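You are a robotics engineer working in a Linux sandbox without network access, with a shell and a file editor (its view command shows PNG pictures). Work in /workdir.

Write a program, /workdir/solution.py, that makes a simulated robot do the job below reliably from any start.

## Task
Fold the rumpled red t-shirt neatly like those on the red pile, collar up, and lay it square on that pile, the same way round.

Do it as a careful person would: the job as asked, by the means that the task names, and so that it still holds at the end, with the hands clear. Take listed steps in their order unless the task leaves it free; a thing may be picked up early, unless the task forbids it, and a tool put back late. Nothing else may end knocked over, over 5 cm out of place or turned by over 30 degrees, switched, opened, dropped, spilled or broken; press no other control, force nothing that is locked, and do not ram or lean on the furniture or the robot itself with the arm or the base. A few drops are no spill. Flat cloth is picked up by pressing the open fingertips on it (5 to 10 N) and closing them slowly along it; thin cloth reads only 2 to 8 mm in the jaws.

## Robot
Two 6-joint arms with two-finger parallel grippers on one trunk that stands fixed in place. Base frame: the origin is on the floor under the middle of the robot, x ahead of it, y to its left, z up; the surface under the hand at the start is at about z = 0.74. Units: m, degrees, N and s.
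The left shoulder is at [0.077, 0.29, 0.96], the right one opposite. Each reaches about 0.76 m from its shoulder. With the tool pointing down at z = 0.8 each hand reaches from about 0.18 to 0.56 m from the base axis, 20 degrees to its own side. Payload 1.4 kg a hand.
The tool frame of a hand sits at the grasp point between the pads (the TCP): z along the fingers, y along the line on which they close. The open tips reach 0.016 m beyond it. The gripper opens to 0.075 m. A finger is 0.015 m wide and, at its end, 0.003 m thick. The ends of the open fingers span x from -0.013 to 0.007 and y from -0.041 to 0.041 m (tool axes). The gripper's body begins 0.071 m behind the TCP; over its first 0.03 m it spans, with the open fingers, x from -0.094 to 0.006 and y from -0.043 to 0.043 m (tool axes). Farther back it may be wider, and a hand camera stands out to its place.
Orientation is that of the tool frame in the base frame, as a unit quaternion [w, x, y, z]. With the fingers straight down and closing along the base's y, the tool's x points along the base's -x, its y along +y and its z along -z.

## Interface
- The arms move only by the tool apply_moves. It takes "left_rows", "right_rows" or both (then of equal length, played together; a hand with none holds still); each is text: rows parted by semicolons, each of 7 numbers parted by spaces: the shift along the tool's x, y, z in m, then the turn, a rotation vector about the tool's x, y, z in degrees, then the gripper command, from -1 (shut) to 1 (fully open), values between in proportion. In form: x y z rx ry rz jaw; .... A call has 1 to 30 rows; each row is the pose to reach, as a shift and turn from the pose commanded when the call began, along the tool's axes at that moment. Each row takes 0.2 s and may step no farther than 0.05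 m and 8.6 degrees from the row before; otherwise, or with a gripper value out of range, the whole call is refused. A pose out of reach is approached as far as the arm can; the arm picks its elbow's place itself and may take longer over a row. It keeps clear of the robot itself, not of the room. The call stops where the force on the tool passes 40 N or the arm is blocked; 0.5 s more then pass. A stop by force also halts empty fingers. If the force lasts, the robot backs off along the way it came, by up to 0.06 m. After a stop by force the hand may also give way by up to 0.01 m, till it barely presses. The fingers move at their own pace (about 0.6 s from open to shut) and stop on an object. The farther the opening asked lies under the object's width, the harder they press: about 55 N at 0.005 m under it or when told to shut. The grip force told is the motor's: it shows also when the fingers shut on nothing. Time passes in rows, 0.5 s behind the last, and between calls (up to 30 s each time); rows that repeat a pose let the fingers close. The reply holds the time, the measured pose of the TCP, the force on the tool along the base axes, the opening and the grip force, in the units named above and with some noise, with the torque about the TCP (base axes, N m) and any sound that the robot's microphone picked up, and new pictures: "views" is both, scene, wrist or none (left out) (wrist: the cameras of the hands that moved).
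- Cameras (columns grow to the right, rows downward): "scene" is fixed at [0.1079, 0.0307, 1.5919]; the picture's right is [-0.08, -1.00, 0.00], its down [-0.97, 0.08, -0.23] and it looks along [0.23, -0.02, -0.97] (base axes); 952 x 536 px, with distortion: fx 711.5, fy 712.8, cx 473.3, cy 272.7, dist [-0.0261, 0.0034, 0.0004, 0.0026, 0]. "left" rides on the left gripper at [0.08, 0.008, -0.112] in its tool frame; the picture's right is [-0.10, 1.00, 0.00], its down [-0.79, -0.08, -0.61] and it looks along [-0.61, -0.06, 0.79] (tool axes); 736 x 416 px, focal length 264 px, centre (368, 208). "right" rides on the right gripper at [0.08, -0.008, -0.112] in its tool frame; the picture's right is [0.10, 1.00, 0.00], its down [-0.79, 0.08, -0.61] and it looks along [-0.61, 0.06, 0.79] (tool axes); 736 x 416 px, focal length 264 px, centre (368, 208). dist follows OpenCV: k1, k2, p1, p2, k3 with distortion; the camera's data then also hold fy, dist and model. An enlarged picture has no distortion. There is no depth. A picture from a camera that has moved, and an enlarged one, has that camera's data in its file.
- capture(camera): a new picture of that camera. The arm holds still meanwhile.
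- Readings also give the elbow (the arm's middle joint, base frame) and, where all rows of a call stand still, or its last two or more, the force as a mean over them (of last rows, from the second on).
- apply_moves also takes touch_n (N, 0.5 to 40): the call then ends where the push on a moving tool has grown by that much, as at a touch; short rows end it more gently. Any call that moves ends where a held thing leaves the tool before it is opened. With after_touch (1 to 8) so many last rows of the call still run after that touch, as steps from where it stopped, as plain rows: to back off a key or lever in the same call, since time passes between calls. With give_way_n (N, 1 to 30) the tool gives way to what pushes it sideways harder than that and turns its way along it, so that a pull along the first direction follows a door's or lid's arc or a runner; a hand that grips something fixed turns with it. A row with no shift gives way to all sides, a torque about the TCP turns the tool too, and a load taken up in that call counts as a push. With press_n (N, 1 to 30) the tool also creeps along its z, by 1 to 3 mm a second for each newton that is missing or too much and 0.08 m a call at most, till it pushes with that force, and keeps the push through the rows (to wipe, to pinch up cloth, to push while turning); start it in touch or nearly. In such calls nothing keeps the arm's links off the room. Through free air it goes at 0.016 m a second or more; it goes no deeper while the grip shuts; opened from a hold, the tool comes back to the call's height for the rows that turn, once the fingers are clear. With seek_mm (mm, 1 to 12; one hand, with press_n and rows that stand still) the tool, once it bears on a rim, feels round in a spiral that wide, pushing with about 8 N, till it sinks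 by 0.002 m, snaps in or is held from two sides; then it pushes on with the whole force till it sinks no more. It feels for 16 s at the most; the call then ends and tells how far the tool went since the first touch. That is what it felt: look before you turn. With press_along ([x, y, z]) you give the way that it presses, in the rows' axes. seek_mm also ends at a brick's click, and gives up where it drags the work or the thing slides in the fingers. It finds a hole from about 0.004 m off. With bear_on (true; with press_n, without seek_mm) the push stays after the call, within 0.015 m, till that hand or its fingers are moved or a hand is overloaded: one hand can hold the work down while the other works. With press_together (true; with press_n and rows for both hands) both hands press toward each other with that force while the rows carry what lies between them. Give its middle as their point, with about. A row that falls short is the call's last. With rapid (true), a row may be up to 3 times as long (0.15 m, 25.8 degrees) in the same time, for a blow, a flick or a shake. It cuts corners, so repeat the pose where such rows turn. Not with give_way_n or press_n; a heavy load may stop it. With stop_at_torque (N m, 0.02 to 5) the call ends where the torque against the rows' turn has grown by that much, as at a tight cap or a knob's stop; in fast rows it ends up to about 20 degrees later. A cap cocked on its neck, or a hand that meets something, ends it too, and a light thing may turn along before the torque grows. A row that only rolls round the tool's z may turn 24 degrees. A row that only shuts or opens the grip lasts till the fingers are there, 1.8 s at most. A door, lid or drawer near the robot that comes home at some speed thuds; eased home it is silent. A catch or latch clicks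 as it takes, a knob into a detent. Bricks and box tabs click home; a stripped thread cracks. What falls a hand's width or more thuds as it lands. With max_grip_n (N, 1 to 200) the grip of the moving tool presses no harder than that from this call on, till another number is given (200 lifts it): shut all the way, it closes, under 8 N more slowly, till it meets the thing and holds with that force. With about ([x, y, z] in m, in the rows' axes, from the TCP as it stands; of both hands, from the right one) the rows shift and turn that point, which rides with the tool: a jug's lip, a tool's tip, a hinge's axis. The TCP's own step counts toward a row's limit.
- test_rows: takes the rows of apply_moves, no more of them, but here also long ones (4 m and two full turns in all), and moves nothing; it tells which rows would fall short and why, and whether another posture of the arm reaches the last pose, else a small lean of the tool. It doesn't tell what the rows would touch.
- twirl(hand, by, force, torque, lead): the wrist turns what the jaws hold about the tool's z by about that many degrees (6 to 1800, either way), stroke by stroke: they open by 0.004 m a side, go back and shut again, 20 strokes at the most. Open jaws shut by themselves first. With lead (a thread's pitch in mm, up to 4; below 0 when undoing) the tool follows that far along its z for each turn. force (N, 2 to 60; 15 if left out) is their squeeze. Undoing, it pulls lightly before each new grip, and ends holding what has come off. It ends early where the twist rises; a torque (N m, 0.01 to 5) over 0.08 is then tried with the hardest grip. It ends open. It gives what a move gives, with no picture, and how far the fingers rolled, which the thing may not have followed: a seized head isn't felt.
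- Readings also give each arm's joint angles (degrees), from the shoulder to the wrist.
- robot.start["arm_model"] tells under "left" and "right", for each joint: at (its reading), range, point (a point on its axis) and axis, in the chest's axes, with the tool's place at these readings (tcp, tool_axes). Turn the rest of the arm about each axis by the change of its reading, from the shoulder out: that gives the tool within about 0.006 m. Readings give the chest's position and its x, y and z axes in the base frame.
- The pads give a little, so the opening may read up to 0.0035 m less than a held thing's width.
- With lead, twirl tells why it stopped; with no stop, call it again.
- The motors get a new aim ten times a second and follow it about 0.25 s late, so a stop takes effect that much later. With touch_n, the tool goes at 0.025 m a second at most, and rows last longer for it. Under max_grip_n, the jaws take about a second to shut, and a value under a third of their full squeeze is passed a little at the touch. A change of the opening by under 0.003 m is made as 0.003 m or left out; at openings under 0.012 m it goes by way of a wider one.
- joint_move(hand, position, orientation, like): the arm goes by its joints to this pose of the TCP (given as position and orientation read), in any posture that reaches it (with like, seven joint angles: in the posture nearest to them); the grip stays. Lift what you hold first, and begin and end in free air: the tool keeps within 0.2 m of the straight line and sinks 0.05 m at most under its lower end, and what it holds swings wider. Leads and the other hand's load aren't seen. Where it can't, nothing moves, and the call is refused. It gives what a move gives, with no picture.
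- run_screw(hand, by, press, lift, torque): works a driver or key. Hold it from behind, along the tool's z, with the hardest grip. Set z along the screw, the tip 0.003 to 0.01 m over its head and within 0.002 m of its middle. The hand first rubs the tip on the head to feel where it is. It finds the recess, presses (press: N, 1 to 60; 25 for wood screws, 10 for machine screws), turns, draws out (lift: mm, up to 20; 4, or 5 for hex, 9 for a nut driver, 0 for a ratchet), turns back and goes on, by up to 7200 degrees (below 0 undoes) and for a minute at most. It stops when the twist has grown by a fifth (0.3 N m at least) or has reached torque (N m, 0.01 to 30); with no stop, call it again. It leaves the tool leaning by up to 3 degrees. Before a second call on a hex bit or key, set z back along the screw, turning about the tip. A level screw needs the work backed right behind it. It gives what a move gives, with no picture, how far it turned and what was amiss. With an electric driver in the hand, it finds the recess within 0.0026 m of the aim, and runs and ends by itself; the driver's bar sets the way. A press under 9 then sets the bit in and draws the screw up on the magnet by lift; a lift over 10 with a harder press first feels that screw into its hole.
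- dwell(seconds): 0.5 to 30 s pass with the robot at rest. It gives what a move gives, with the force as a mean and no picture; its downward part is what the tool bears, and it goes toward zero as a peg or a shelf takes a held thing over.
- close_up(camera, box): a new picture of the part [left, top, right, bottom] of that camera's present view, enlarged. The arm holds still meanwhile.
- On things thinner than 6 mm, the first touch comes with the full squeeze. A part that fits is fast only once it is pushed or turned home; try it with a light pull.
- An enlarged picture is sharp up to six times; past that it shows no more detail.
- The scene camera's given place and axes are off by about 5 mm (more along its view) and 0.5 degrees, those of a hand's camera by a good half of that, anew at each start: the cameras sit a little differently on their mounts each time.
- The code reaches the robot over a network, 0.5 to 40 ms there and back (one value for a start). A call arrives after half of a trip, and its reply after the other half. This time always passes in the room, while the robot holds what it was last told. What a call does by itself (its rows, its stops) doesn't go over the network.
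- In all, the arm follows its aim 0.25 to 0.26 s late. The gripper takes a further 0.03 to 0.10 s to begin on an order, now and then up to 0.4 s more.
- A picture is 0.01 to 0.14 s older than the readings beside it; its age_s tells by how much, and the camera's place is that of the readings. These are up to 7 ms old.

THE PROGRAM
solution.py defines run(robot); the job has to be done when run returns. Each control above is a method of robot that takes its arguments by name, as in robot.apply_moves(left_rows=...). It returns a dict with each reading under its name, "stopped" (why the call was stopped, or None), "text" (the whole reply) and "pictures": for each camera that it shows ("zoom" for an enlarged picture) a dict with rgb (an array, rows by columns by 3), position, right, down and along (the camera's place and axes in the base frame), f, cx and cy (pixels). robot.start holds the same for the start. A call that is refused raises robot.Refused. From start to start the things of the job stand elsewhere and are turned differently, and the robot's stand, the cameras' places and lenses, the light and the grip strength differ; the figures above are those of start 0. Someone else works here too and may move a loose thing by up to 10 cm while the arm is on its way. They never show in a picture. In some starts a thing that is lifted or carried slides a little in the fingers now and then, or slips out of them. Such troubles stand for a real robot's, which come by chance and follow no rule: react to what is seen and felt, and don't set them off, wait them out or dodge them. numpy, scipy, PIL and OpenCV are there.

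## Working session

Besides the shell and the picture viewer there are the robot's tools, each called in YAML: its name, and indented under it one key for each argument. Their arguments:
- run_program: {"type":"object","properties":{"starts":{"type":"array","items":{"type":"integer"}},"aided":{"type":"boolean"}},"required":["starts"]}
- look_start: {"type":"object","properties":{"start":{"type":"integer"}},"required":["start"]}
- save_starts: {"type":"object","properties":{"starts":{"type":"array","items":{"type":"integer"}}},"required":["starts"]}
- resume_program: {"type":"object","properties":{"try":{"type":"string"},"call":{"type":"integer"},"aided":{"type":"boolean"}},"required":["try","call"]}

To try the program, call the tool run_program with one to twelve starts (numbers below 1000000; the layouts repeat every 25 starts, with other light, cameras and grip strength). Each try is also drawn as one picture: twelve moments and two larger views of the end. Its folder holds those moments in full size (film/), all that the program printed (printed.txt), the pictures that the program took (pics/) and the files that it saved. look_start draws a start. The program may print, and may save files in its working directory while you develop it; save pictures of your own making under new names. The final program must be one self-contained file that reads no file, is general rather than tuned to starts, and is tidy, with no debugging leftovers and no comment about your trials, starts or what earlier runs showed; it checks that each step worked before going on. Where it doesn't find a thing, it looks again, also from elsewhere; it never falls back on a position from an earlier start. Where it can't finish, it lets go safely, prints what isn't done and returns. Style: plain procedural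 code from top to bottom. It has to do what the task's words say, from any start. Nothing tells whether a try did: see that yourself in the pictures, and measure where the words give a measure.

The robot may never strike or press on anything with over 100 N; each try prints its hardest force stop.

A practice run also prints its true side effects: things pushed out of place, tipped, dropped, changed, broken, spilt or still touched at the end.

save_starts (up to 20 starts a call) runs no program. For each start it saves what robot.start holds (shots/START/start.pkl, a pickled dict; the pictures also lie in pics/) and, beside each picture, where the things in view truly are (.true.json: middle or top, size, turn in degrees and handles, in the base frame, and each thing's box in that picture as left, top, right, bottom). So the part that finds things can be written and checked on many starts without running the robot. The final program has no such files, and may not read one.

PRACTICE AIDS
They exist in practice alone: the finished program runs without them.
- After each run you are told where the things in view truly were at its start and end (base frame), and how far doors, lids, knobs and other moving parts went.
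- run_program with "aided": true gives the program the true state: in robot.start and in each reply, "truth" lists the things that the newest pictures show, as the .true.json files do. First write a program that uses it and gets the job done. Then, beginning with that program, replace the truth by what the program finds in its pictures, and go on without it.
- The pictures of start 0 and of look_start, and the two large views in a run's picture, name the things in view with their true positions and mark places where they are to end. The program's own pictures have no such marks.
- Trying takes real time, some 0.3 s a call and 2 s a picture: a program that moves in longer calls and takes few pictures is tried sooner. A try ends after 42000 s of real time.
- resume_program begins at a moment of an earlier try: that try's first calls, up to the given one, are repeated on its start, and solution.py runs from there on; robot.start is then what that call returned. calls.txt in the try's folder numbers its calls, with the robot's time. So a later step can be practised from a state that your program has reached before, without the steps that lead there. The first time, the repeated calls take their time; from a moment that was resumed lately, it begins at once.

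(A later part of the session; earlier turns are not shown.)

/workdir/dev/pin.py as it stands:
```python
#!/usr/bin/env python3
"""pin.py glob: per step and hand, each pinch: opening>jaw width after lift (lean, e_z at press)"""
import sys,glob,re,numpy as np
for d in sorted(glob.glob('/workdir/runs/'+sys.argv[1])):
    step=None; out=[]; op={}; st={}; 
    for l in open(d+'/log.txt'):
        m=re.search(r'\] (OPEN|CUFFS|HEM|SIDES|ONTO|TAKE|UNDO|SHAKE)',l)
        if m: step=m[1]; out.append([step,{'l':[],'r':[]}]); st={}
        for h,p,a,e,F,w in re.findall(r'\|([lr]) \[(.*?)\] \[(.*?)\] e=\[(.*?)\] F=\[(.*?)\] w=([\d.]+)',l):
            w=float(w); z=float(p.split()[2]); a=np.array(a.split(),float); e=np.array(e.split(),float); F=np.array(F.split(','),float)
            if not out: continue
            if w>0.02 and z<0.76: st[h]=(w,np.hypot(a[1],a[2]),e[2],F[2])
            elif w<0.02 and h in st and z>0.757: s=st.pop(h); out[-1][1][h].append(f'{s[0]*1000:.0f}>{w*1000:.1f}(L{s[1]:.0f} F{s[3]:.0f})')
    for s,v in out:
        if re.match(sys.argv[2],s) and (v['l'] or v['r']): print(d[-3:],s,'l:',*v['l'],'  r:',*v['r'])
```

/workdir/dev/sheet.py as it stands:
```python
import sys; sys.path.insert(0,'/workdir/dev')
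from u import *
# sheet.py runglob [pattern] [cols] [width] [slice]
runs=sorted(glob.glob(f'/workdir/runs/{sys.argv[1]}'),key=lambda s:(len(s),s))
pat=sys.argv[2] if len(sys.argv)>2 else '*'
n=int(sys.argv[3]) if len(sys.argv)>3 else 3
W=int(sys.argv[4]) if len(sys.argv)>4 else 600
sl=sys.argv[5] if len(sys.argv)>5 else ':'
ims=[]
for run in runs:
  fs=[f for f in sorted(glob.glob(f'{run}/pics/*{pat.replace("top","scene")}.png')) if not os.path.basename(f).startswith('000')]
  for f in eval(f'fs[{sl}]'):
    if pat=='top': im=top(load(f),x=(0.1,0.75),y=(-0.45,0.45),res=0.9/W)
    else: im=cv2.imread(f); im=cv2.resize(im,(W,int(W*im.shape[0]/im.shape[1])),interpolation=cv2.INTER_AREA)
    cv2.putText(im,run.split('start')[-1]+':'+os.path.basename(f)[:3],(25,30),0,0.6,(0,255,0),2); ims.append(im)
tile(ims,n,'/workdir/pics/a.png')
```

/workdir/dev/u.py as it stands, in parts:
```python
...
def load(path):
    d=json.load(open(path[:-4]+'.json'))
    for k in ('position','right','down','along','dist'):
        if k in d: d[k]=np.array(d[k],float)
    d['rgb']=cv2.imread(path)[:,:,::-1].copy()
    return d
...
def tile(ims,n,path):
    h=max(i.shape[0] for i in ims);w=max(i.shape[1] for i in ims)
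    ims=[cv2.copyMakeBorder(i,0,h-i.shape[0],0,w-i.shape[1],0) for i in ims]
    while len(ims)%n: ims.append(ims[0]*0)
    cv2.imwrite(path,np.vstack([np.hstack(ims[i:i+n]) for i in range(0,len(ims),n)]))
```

```bash
cd /workdir && python3 dev/pin.py '04[345]_*' 'ONTO' | dev/f 200; for r in runs/045_*; do echo $r; grep -E "marks|JUDGE|strip\?|line\?" $r/log.txt | dev/f 220 | tail -8; done
```

```text
300 ONTO l: 60>5.9(L44 F12) r: 60>5.2(L20 F8) 60>6.7(L20 F9)
302 ONTO l: 60>6.1(L43 F12) r: 59>6.4(L20 F10)
309 ONTO l: 60>5.3(L21 F8) 60>6.5(L21 F7) r: 60>5.6(L31 F7) 60>6.5(L31 F7)
401 ONTO l: 60>5.1(L36 F9) 60>4.8(L35 F14) r: 60>5.8(L10 F9)
405 ONTO l: 60>6.6(L31 F16) r: 60>6.0(L16 F9)
411 ONTO l: 59>5.9(L31 F9) r: 60>2.0(L10 F2) 60>6.3(L10 F3)
504 ONTO l: 28>7.0(L39 F2) r: 27>6.5(L17 F3)
512 ONTO l: 75>7.3(L37 F12) r: 75>6.5(L16 F8)
513 ONTO l: 75>6.7(L38 F20) r: 75>6.7(L21 F3)
608 ONTO l: 60>6.2(L37 F8) r: 60>6.5(L21 F7)
615 ONTO l: 60>6.4(L31 F10) r: 60>5.6(L22 F8) 60>5.2(L22 F8)
621 ONTO l: 60>6.4(L42 F10) r: 60>7.0(L21 F11)
700 ONTO l: 75>6.8(L43 F12) r: 75>4.3(L24 F11) 60>6.1(L24 F12)
808 ONTO l: 75>6.7(L31 F11) r: 74>4.0(L20 F9) 60>5.0(L20 F8) 60>4.5(L20 F7)
901 ONTO l: 75>7.4(L42 F9) r: 75>7.4(L22 F8)
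905 ONTO l: 75>7.6(L37 F18) r: 75>5.0(L28 F7) 60>6.8(L27 F4)
000 ONTO l: 74>6.2(L42 F12) r: 75>6.7(L19 F12)
001 ONTO l: 75>5.4(L36 F10) 60>6.3(L37 F10) r: 75>4.8(L16 F7) 60>6.5(L17 F6)
005 ONTO l: 75>6.6(L36 F16) r: 75>4.6(L21 F8) 60>7.7(L22 F8)
911 ONTO l: 75>6.7(L41 F8) r: 75>7.5(L30 F12)
913 ONTO l: 75>7.1(L42 F12) r: 74>6.7(L28 F10)
915 ONTO l: 74>4.7(L41 F8) 60>6.5(L41 F9) r: 24>7.6(L22 F3)
runs/045_start1000
[803|34.2] line? -1 [.155 .152 .143 .126 .084] [.145 -.072 -.21 .002]
[1739|81.9] strip? [.435 .062 2.174] [.435 .06 1.954] widths [.308 .312 .32 .32 .32 .32 .322 .32 .37 .372 .388 .38 .33] ends [-.243 .184] neck [.156 -.003] [1714 1484]
[1739|81.9] line? 1 [.178 .155 .153 .153 .147] [.161 .09 -.222 .08]
[1739|81.9] line? -1 [.18 .167 .167 .167 .161] [.158 -.076 -.219 -.08]
[3639|137.7] strip? [.472 .008 -12.763] [.465 -.012 -17.532] widths [.17 .171 .172 .172 .173 .173 .172 .17 .169 .168 .168 .175 .174] ends [-.249 .173] neck [.147 -.023] [73]
[4662|159.8] marks [.085 -.034 -.028 2.047] wanted [.072 -.023 -.031 -.003]
[5321|165.6] marks [.077 -.038 -.025 .874] wanted [.072 -.023 -.031 -.003]
[5491|173.8] JUDGE size [228.515 208.396] low [-114.722 -89.534] high [113.793 118.862] out 14 neck [77.648 -23.988] hull [-80.018 -5.181] miss 28
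runs/045_start1001
[880|36.6] line? -1 [.175 .141 .126 .073 .007] [.161 -.081 -.104 .069]
[1835|86.6] strip? [.463 .104 -.302] [.462 .108 2.065] widths [.308 .308 .314 .314 .318 .32 .322 .324 .38 .384 .402 .412 .32] ends [-.244 .18] neck [.153 .014] [2137 1440]
[1835|86.6] line? 1 [.187 .16 .161 .158 .154] [.157 .083 -.218 .08]
[1835|86.6] line? -1 [.183 .162 .16 .157 .152] [.154 -.083 -.223 -.078]
[3697|139.4] strip? [.496 .061 24.275] [.498 .055 22.228] widths [.171 .173 .172 .171 .171 .171 .172 .17 .168 .17 .173 .177 .179] ends [-.248 .171] neck [.148 -.013] []
[5370|167.3] marks [.06 -.002 -.002 .539] wanted [.075 -.013 -.019 1.582]
[6174|173.4] marks [.079 -.014 -.014 1.271] wanted [.075 -.013 -.019 1.582]
[6357|181.0] JUDGE size [227.903 212.893] low [-112.929 -98.558] high [114.974 114.335] out 17 neck [85.948 -2.583] hull [-68.787 -5.005] miss 31
runs/045_start1005
[921|40.4] line? 1 [.228 .145 .126 .106 .092] [.153 .086 -.208 .022]
[921|40.4] line? -1 [.143 .146 .128 .108 .076] [.143 -.08 -.208 .001]
[1982|96.3] strip? [.489 -.035 5.968] [.489 -.036 4.549] widths [.313 .316 .32 .32 .32 .324 .324 .324 .38 .408 .454 .404 .318] ends [-.236 .183] neck [.157 -.004] [2109 2007]
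[1982|96.3] line? 1 [.19 .162 .16 .159 .154] [.166 .084 -.217 .081]
[1982|96.3] line? -1 [.162 .163 .16 .162 .157] [.155 -.082 -.216 -.082]
[4356|154.5] strip? [.484 .057 6.636] [.484 .057 7.441] widths [.157 .158 .159 .159 .161 .161 .158 .159 .161 .163 .163 .165 .169] ends [-.243 .18] neck [.156 .003] []
[6529|193.3] marks None wanted [.073 .004 -.003 2.697]
[6762|200.5] JUDGE size [245.015 197.714] low [-135.009 -103.178] high [110.006 94.537] out 8 neck [76.824 -1.744] hull [-84.534 8.287] miss 24
runs/045_start911
[1894|83.7] strip? [.491 .039 -7.131] [.491 .038 -6.021] widths [.311 .315 .317 .317 .317 .319 .319 .321 .343 .369 .391 .389 .349] ends [-.246 .187] neck [.159 .004] [1667 1439]
[1894|83.7] line? 1 [.182 .154 .15 .15 .148] [.163 .09 -.222 .082]
[1894|83.7] line? -1 [.19 .167 .167 .167 .165] [.164 -.076 -.221 -.084]
[4430|145.6] strip? [.503 -.075 -21.834] [.499 -.085 -21.135] widths [.179 .176 .172 .171 .171 .171 .17 .169 .17 .168 .167 .165 .165] ends [-.252 .174] neck [.15 -.012] []
[5691|167.7] marks [.084 -.024 -.024 -11.223] wanted [.075 -.013 -.018 .555]
[6439|174.4] marks [.083 -.002 -.008 .758] wanted [.075 -.013 -.018 .555]
[7085|180.7] marks [.08 -.011 -.011 -5.304] wanted [.075 -.013 -.018 .555]
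[7164|187.9] JUDGE size [234.391 217.605] low [-117.76 -104.806] high [116.63 112.799] out 10 neck [81.928 -1.928] hull [-62.824 -4.56] miss 36
runs/045_start913
[1815|91.6] strip? [.429 .087 -4.718] [.429 .09 -3.163] widths [.303 .301 .307 .309 .313 .317 .319 .319 .343 .374 .388 .375 .311] ends [-.239 .18] neck [.154 .008] [1746 1327]
[1815|91.6] line? 1 [.166 .149 .145 .141 .137] [.156 .096 -.221 .076]
[1815|91.6] line? -1 [.171 .173 .171 .169 .167] [.156 -.07 -.212 -.08]
[4609|164.3] strip? [.438 .019 -4.565] [.437 .023 1.036] widths [.153 .157 .157 .157 .157 .157 .158 .159 .163 .165 .167 .167 .163] ends [-.249 .178] neck [.153 .014] []
[5891|185.6] marks [.078 -.006 -.01 -6.565] wanted [.073 .014 .002 .765]
[6698|192.2] marks [.079 .032 .014 -2.926] wanted [.073 .014 .002 .765]
[7214|198.7] marks [.083 .027 .002 .083] wanted [.073 .014 .002 .765]
[7325|207.5] JUDGE size [239.977 189.82] low [-117.927 -83.973] high [122.049 105.847] out 7 neck [99.772 -7.426] hull [-48.995 12.66] miss 20
runs/045_start915
[909|35.7] line? -1 [.157 .136 .127 .101 .053] [.149 -.087 -.194 .017]
[1828|82.3] strip? [.463 -.011 6.558] [.463 -.01 7.289] widths [.31 .308 .315 .318 .318 .32 .322 .322 .348 .375 .392 .389 .33] ends [-.246 .179] neck [.155 .003] [1630 1486]
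[1828|82.3] line? 1 [.183 .159 .156 .155 .152] [.159 .086 -.221 .081]
[1828|82.3] line? -1 [.179 .165 .163 .162 .157] [.159 -.08 -.223 -.079]
[3760|137.2] strip? [.468 -.002 8.774] [.469 -.01 5.793] widths [.156 .16 .162 .164 .165 .166 .166 .166 .164 .166 .171 .168 .166] ends [-.252 .173] neck [.151 -.002] []
[5794|166.5] marks [.069 -.013 -.025 6.901] wanted [.077 -.001 -.013 1.837]
[6580|173.2] marks [.078 -.008 -.009 .415] wanted [.077 -.001 -.013 1.837]
[6817|181.6] JUDGE size [230.84 201.784] low [-118.635 -89.088] high [112.205 112.696] out 13 neck [89.388 .532] hull [-67.233 3.976] miss 22
```

```bash
cd /workdir && cat dev/mock.py dev/lv.py
```

```text
"""mock robot: kinematic, with flat textures for the cloth. usage: mock.py start [v]"""
import sys,os,json,time; sys.path.insert(0,'/workdir/dev'); sys.path.insert(0,'/workdir')
import numpy as np, cv2, u
from scipy.spatial.transform import Rotation as Rot
import solution as S
def tex(f,z,frame,seed):
    p=u.load(f); rgb=S.from_above(p,p['rgb'],z); L=np.log(cv2.GaussianBlur(rgb.astype(np.float32),(0,0),.6)+4)
    R=L[...,0]-L[...,1]-.55*(L[...,1]-L[...,2])
    m=[m for m in S.patches(R>0.2,0.01) if S.value_at(m,np.array(seed))][0]
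    return np.dstack([rgb,m.astype(np.uint8)*255]),np.array(frame,float)
R='/workdir/runs/'
TEX=dict(heap=tex('/workdir/shots/0/pics/000_scene.png',0.01,(0.372,0.009,0),(0.37,0)),
 pile=tex('/workdir/shots/19/pics/000_scene.png',0.042,(0.658,0.028,46),(0.658,0.026)),
 pulled=tex(R+'022_start125/pics/015_scene.png',0.006,(0.39,0.17,0),(0.4,0.05)),
 U=tex(R+'022_start125/pics/015_scene.png',0.006,(0.26,0.02,0),(0.4,0.05)),
 A=tex(R+'022_start125/pics/027_scene.png',0.006,(0.572,0.1,0),(0.4,0.05)),
 flat=tex(R+'022_start125/pics/036_scene.png',0.006,(0.212,0.1,0),(0.4,0.05)),
 strip=tex(R+'030_start100/pics/051_scene.png',0.006,(0.48,0.026,-35),(0.42,0.06)),
 packet=tex(sorted(u.glob.glob(R+'043_start302/pics/*_scene.png'))[-1],0.05,(0.28,-0.24,0),(0.38,-0.247)))
class Robot:
    Refused=ValueError
    def __init__(s,n):
        st=u.start(n); s.start=st; s.t=0; s.onpile=False; s.early=False; s.last=None; s.calls=0; s.rng=np.random.default_rng(n)
        s.P={h:[np.array(st[h+'_position']),Rot.from_quat(np.roll(st[h+'_orientation'],-1)).as_matrix()] for h in S.HANDS}; s.w={h:0.075 for h in S.HANDS}
        s.mount={h:((st['pictures'][h]['position']-s.P[h][0])@s.P[h][1],S.camera_axes(st['pictures'][h])@s.P[h][1]) for h in S.HANDS}
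        T=[t for c in ('scene','right','left') for t in json.load(open(f'/workdir/shots/{n%25}/pics/000_{c}.true.json'))['things']]
        p=max((t for t in T if t['name'].startswith('folded')),key=lambda t:t['centre'][2]); h=[t for t in T if t['name']=='red t-shirt'][0]
        s.pile=np.r_[p['centre'][:2],p['yaw']+90]; s.table=np.r_[S.out_of(np.r_[s.pile[:2],round(s.pile[2]/45)*45],(0.057,0.297)),round(s.pile[2]/45)*45]
        h0=[t for t in json.load(open('/workdir/shots/0/pics/000_scene.true.json'))['things'] if t['name']=='red t-shirt'][0]
        a=lambda h:S.heading(np.array(h['own_corners'][3])-h['own_corners'][2])
        s.heap=np.r_[h['centre'][:2],S.wrap(a(h)-a(h0))]; s.cloth=('heap',s.heap,(1,1)); s.err={h:Rot.from_rotvec(s.rng.normal(0,0.04,3)).as_matrix() for h in S.HANDS}; s.off=np.r_[s.rng.normal(0,0.008,2),0]
    def rep(s):
        r=dict(time_s=round(s.t,1),stopped=None,text='',pictures={})
        for h in S.HANDS:
            r.update({h+'_position':list(s.P[h][0]),h+'_orientation':list(np.roll(Rot.from_matrix(s.P[h][1]).as_quat(),1)),h+'_width':max(s.w[h],0.006),h+'_contact_force':[0,0,17]})
        return r
    def tip(s,h): return s.P[h][0]+S.TIP*s.P[h][1][:,2]
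    def apply_moves(s,**k):
        rows={h:[np.array(x.split(),float) for x in k[h+'_rows'].split(';')] for h in S.HANDS if h+'_rows' in k}; P0=dict(s.P); n=len(next(iter(rows.values())))
        for i in range(n):
            both=all(w<1e-3 for w in s.w.values())
            for h in rows:
                v=rows[h][i]; p,A=P0[h]; new=[p+A@v[:3],A@Rot.from_rotvec(np.radians(v[3:6])).as_matrix()]
                assert np.linalg.norm(new[0]-s.P[h][0])<0.05*(1+k['rapid']) and np.degrees(Rot.from_matrix(new[1].T@s.P[h][1]).magnitude())<8.6*(1+k['rapid']),(new,s.P[h])
                s.P[h]=new; s.w[h]=(v[6]+1)*0.0375
            fr=S.frame_between({h:s.tip(h) for h in S.HANDS})
            q=S.into(s.pile,s.tip('right')[:2])
            if s.tip('right')[2]<0.76 and abs(q[0])<0.1 and abs(q[1]+0.007)<0.097: s.pile=np.r_[S.out_of(s.pile,[0,q[1]+0.007-np.sign(q[1])*0.097]),s.pile[2]]
            if s.cloth[0]=='heap' and s.w['right']<1e-3 and s.tip('right')[2]<0.75: s.cloth=('pulled',s.heap,(1,1))
            if s.w['left']>1e-3: s.early=False
            if both and s.tip('left')[2]>0.85 and not s.early: s.last=fr
            if both and s.tip('left')[2]<0.745 and s.cloth[0]=='flat': s.up=1 if S.into(s.cloth[1],s.tip('left')[:2])[0]>0.2 else -1
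            if both and s.last is not None and (s.w['left']>1e-3 or s.cloth[0] in ('flat','strip') and i==n-1 and s.tip('left')[2]<0.8 and not s.early):
                side=np.sign(S.into(fr,s.last[:2])[0]); nx=dict(pulled='U',U='A',A='flat',flat='strip',strip='packet',packet='packet' if s.onpile else 'strip')[s.cloth[0]]
                if s.cloth[0]=='packet' and nx=='strip': s.cloth=(nx,np.r_[S.out_of(fr,[side*0.195,side*0.075]),fr[2]+90*side],(1.13,1))
                else: s.cloth=(nx,fr,(side*-1.13*-1*-1,s.up) if nx=='strip' else (1,1))
                s.onpile=nx=='packet' and S.inside(s.pile,S.FOLDED_SIZE,fr[:2])>-0.02
                s.last=None; s.early=s.w['left']<1e-3
                if s.onpile: print('   landed',S.into(s.pile,fr[:2]),round(fr[2]-s.pile[2],1))
        s.t+=0.2*n+0.5; s.calls+=1; return s.rep()
    def capture(s,camera,**k):
        t0=time.process_time(); p=dict(s.start['pictures'][camera]); pos=p['position']+s.off; A=S.camera_axes(p)
        if camera!='scene':
            q,M=s.P[camera]; p['position']=q+M@s.mount[camera][0]; A=s.mount[camera][1]@M.T; p['right'],p['down'],p['along']=A
            pos=q+s.err[camera]@(p['position']-q); A=A@s.err[camera].T
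        else: p['dist']=np.zeros(5); p['fy']=p['f']
        H,W=p['rgb'].shape[:2]; v,c=np.indices((H,W)); d=np.dstack([(c-p['cx'])/p['f'],(v-p['cy'])/p['f'],np.ones((H,W))])@A
        at=lambda z: pos[:2]+d[...,:2]*(pos[2]-S.TABLE-z)/np.maximum(-d[...,2:],1e-3)
        im=np.where((S.inside(s.table,S.TABLE_SIZE,at(0))>0)[...,None],np.uint8([185,175,150]),np.uint8([130,120,105]))
        for (name,fr,mir),z in ((('pile',s.pile,(1,1)),0.042),(s.cloth,0.05 if s.onpile else 0.006)):
            T,f0=TEX[name]; g=((S.out_of(f0,S.into(fr,at(z))*mir)-S.GRID[0,0])/S.CELL).astype(np.float32)
            w=cv2.remap(T,g[...,1],g[...,0],cv2.INTER_LINEAR); im=np.where(w[...,3:]>128,w[...,:3],im)
        p['rgb']=im; r=s.rep(); r['pictures']={camera:p}; s.pics.append(cv2.resize(im[...,::-1],(368,208))); s.rt+=time.process_time()-t0; return r
    def close_up(s,**k): return dict(pictures=dict(zoom={}))
for n in map(int,sys.argv[1].split(',')):
    os.makedirs(f'/tmp/dry_start{n}',exist_ok=True); os.chdir(f'/tmp/dry_start{n}'); open('log.txt','w'); S.state.clear(); S.keep=lambda *a,**k:0
    r=Robot(n); r.pics=[]; r.rt=0; t=time.process_time(); print('== start',n,'pile',r.pile,'heap',r.heap,'off',r.off)
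    try: S.run(r)
    finally:
        print('   sim',round(r.t,1),'calls',r.calls,'cpu',round(time.process_time()-t-r.rt,1),flush=True); u.tile(r.pics,5,'/workdir/pics/a.png')
        os.system("grep -E '!!|plan|SHAKE|search|filled|ONTO|stance|slid|JUDGE|TAKE|UNDO|held w|marks' log.txt|cut -c1-200" if len(sys.argv)<3 else "cut -c1-240 log.txt")
#!/usr/bin/env python3
"""lv.py glob: per run: strip, held lays on the pile (scene), final scene zoom, final wrist"""
import sys,glob,pickle; sys.path.insert(0,'/workdir'); sys.path.insert(0,'/workdir/dev')
import numpy as np, cv2, solution as S, u
def top(p,fr,z,n=300,res=.001):
    g=np.stack(np.meshgrid((n/2-np.arange(n))*res,(n/2-np.arange(n))*res,indexing='ij'),-1)
    c,r,_=S.project(p,np.dstack([S.out_of(fr,g),np.full((n,n),S.TABLE+z)]))
    im=cv2.remap(p['rgb'],c.astype(np.float32),r.astype(np.float32),cv2.INTER_CUBIC)[...,::-1].copy()
    return cv2.convertScaleAbs(im,alpha=170/max(np.median(im[80:150,110:190,2]),60))
def box(im,t): cv2.rectangle(im,(150-91,150-111),(150+91,150+111),(0,255,0),1); cv2.putText(im,t,(2,14),0,0.5,(255,0,0),1); return im
if __name__=='__main__':
  T=[]; n=int(sys.argv[2])
  for d in sorted(glob.glob(f'/workdir/runs/{sys.argv[1]}')):
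    row=[]; name=d.split('start')[1]
    for f in sorted(glob.glob(d+'/k*_laid.pkl')*(len(sys.argv)<4)+glob.glob(d+'/k*_final.pkl')):
        k=pickle.load(open(f,'rb')); S.state.clear(); S.state.update(k['state']); pile=S.state['pile']
        if 'scene' in k: row.append(box(top(k['scene'],pile,0.052),name+' held'))
        else:
            if k.get('zoom'): row.append(box(top(k['zoom'],pile,0.052),name+' end'))
            if 'after' in k: fr=S.find_pile(k['before']); row.append(box(top(k['after'],pile if fr is None else fr,0.052),name+' wrist'))
    T+=row+([row[0]*0]*(-len(row)%n) if row and len(sys.argv)<4 else [])
  u.tile(T,n,'/workdir/pics/a.png')
```

```bash
cd /workdir && for r in runs/043_start309 runs/044_start809; do echo $r; grep -E "plan|SIDES|HEM|CUFFS|marks|JUDGE|strip\?|!!|ONTO|SHAKE|UNDO" $r/log.txt | dev/f 230; done; python3 dev/sheet.py '044_start809' top 6 1800
```

```text
runs/043_start309
[1397|20.9] plan [.439 .135 23.663] -> [.315 .34 -37.5] side 1 cost 6.5
[2369|35.7] strip? [.409 .27 32.901] [.403 .281 23.269] widths [.228 .236 .251 .262 .277 .288 .339 .368 .39 .441 .424 .394] ends [-.229 .188] neck [.159 -.006] [2725 2480]
[2369|35.7] CUFFS {'left': ([.4  .507]) 'right': ([.565 .138])} 3.3022739462201964
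[2369|35.7] plan [.476 .317 21.674] -> [.54 .34 .] side -1 cost 1.7
[3485|61.0] strip? [.474 .367 23.316] [.476 .347 5.209] widths [.276 .339 .339 .343 .4 .404 .401 .372 .311 .298 .221 .133] ends [-.263 .113] neck None [1906 1851]
[3485|61.0] HEM {'left': ([.255 .469]) 'right': ([.259 .187])} .018111256142630962
[3485|61.0] plan [.257 .328 .876] -> [.255 .34 -22.5] side 1 cost 14.3
[4200|89.3] strip? [.447 .246 -25.965] [.45 .251 -23.158] widths [.32 .323 .323 .326 .326 .328 .327 .336 .396 .422 .439 .381] ends [-.241 .192] neck [.159 .017] [2625 1585]
[4200|89.3] SIDES [.449 .25 -23.938] {'left': ([.212 .267]) 'right': ([.569 .119])} 7.7442642175601355
[4200|89.3] plan [.39 .193 67.54] -> [.36 .22 37.5] side 1 cost 13.1
[5135|121.5] strip? [.435 .226 -53.372] [.443 .233 -50.853] widths [.169 .176 .179 .19 .196 .198 .201 .202 .205 .207 .201 .198] ends [-.251 .175] neck [.151 .009] []
[5157|128.3] ONTO PILE [.403 .268 -53.372] .19800669185223835 [.653 .031 46.902] [.099 .094 .027 -.058 -.093 .088 .064 -. -. -.]
runs/044_start809
[458|22.2] plan [.437 .12 25.549] -> [.315 .32 -37.5] side 1 cost 5.0
[901|38.0] CUFFS {'left': ([.419 .466]) 'right': ([.539 .103])} .22615543503583374
[901|38.0] plan [.479 .284 18.333] -> [.54 .32 .] side -1 cost 1.8
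[1217|63.2] HEM {'left': ([.253 .443]) 'right': ([.255 .163])} .11464061126694496
[1217|63.2] plan [.254 .303 .38] -> [.255 .34 -22.5] side 1 cost 12.2
[1820|100.8] strip? [.429 .244 -26.873] [.429 .243 -25.239] widths [.311 .311 .312 .316 .32 .32 .321 .322 .377 .383 .396 .397 .343] ends [-.237 .185] neck [.157 .007] [1907 1654]
[1820|100.8] SIDES [.429 .243 -27.741] {'left': ([.204 .277]) 'right': ([.545 .113])} 4.849914367969316 .075
[1820|100.8] plan [.375 .195 64.346] -> [.39 .22 45] side 1 cost 9.7
[2579|133.5] strip? [.451 .231 -46.373] [.46 .24 -45.746] widths [.132 .141 .152 .149 .152 .158 .165 .17 .169 .172 .172 .169 .169] ends [-.24 .188] neck [.163 .02] []
[2579|133.5] SIDES [.454 .234 -44.723] {'left': ([.252 .352]) 'right': ([.498 .079])} 4.682635759551102 .09477327673927015
[2579|133.5] plan [.375 .215 41.939] -> [.39 .2 45] side 1 cost 14.4
[3153|167.2] strip? [.467 .222 -42.269] [.461 .216 -42.273] widths [.152 .168 .176 .181 .179 .182 .188 .193 .192 .195 .195 .192 .183] ends [-.242 .17] neck [.153 .002] []
[3153|167.2] SIDES [.469 .225 -40.482] {'left': ([.254 .319]) 'right': ([.517 .063])} 3.4973608456652983 .08985599622320038
[3153|167.2] plan [.385 .191 45.777] -> [.39 .2 45] side 1 cost 13.2
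[3538|199.6] strip? [.474 .212 -43.912] [.462 .201 -46.531] widths [.129 .141 .152 .162 .168 .173 .18 .18 .187 .19 .19 .194 .182] ends [-.244 .158] neck [.147 -.009] [104]
[3538|199.6] SIDES [.478 .216 -41.064] {'left': ([.342 .403]) 'right': ([.621 .183])} 186.99428734005738 .10590655695443525
[3538|199.6] UNDOUBLE {'left': ([.612 .147]) 'right': ([.534 .062])} 8.389166274004152
[3538|199.6] plan [.573 .105 -42.854] -> [.615 .18 -22.5] side -1 cost 28.2
[4092|231.3] strip? [.487 .236 -14.368] [.485 .214 -6.691] widths [.203 .206 .218 .225 .231 .231 .227 .285 .286 .27 .251 .232 .163] ends [-.236 .159] neck [.139 -.024] [2218 376]
[4092|231.3] UNDOUBLE {'left': ([.639 .231]) 'right': ([.594 .124])} 19.52382777543812
[4092|231.3] plan [.617 .178 -22.666] -> [.615 .18 -22.5] side -1 cost 28.0
[4092|231.3] SHAKE {'left': ([.287 .381]) 'right': ([.558 .105])} False
[4092|231.3] plan [.423 .243 44.49] -> [.345 .36 -30] side 1 cost .9
[4426|249.4] !! tight left [.739 .392 1.096 -59.773 89.835 2.561 .] -.005
[4583|259.6] strip? [.413 .324 -108.423] [.325 .312 -80.03] widths [.06 .099 .135 .16 .179 .184 .181 .225 .268 .264 .256 .235 .199] ends [-.226 .181] neck [.177 -.033] [4388]
[4583|259.6] SHAKE {'left': ([.443 .532]) 'right': ([.304 .157])} False
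[4583|259.6] plan [.374 .344 -20.304] -> [.36 .36 -37.5] side 1 cost .2
[5216|292.7] SHAKE {'left': ([.495 .508]) 'right': ([.331 .104])} True
[5217|292.7] plan [.413 .306 -22.13] -> [.54 .32 .] side -1 cost 1.8
[5606|317.1] SHAKE {'left': ([.487 .5]) 'right': ([.536 .101])} False
[5606|317.1] plan [.512 .3 7.005] -> [.54 .32 .] side -1 cost 1.8
[5942|344.4] SHAKE {'left': ([.457 .497]) 'right': ([.527 .115])} False
[5942|344.4] plan [.492 .306 10.399] -> [.54 .32 .] side -1 cost 1.8
```

View /workdir/pics/a.png

```text
read_image /workdir/pics/a.png failed: ret.returncode=1, ret.stderr=b'convert: the picture is 10800x3900 pixels; each side may be at most 4096\n'
```

```bash
cd /workdir && python3 dev/sheet.py '044_start809' top 6 300
```

```text
(no output)
```

View /workdir/pics/a.png

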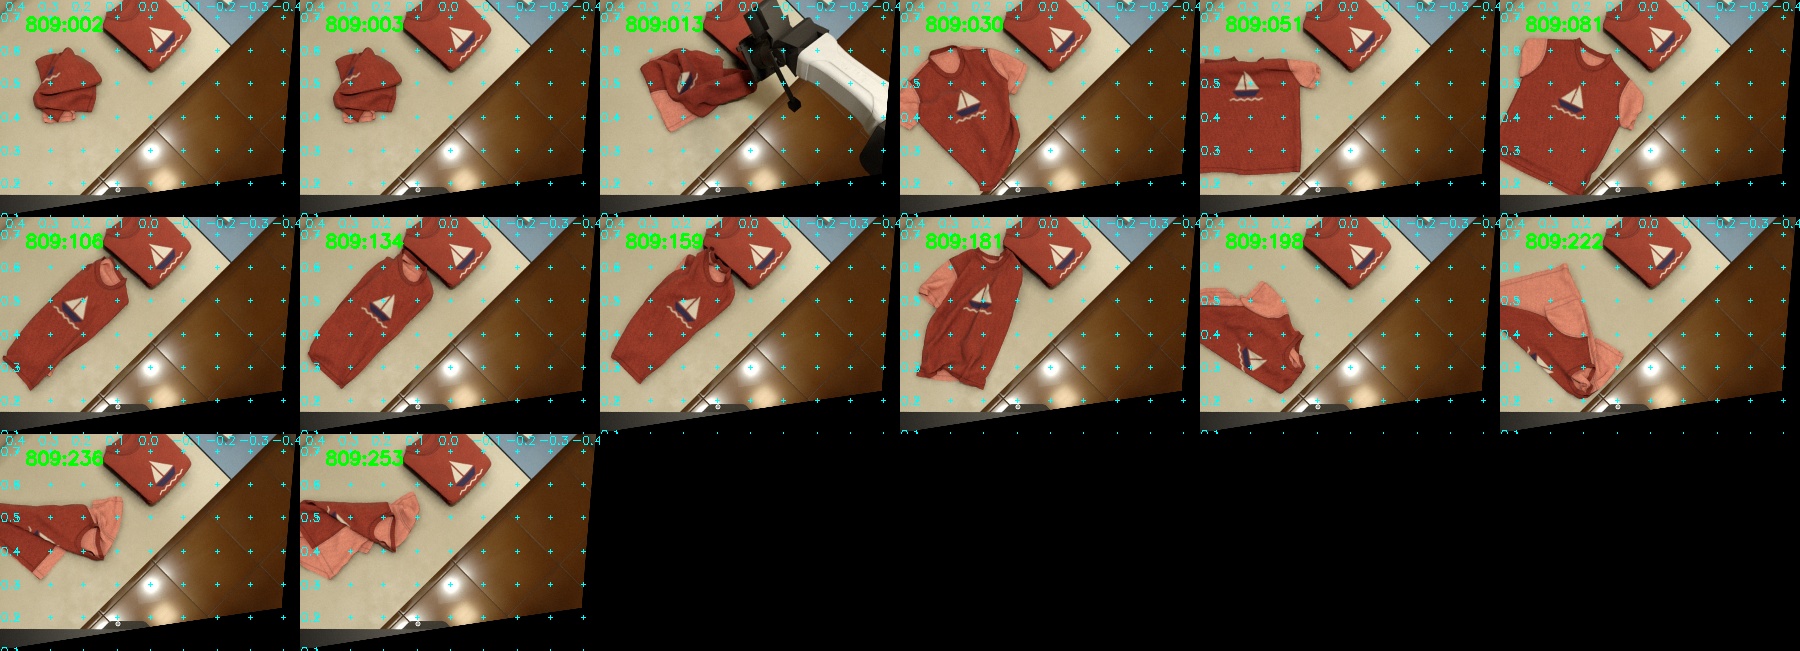

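```bash
cd /workdir && cat > /tmp/w.py <<'E'
import sys,glob,pickle; sys.path.insert(0,'/workdir'); sys.path.insert(0,'/workdir/dev')
import numpy as np, cv2, solution as S, u
T=[]
for d in sorted(glob.glob('/workdir/runs/045_*')):
    k=pickle.load(open(sorted(glob.glob(d+'/k*_laid.pkl'))[0],'rb'))
    for c in ('scene','left','right'):
        im=cv2.resize(k[c]['rgb'][...,::-1],(460,260)).copy(); cv2.putText(im,d[-4:]+c,(2,16),0,0.6,(255,0,0),2); T.append(im)
u.tile(T,3,'/workdir/pics/a.png')
E
python3 /tmp/w.py
```

```text
(no output)
```

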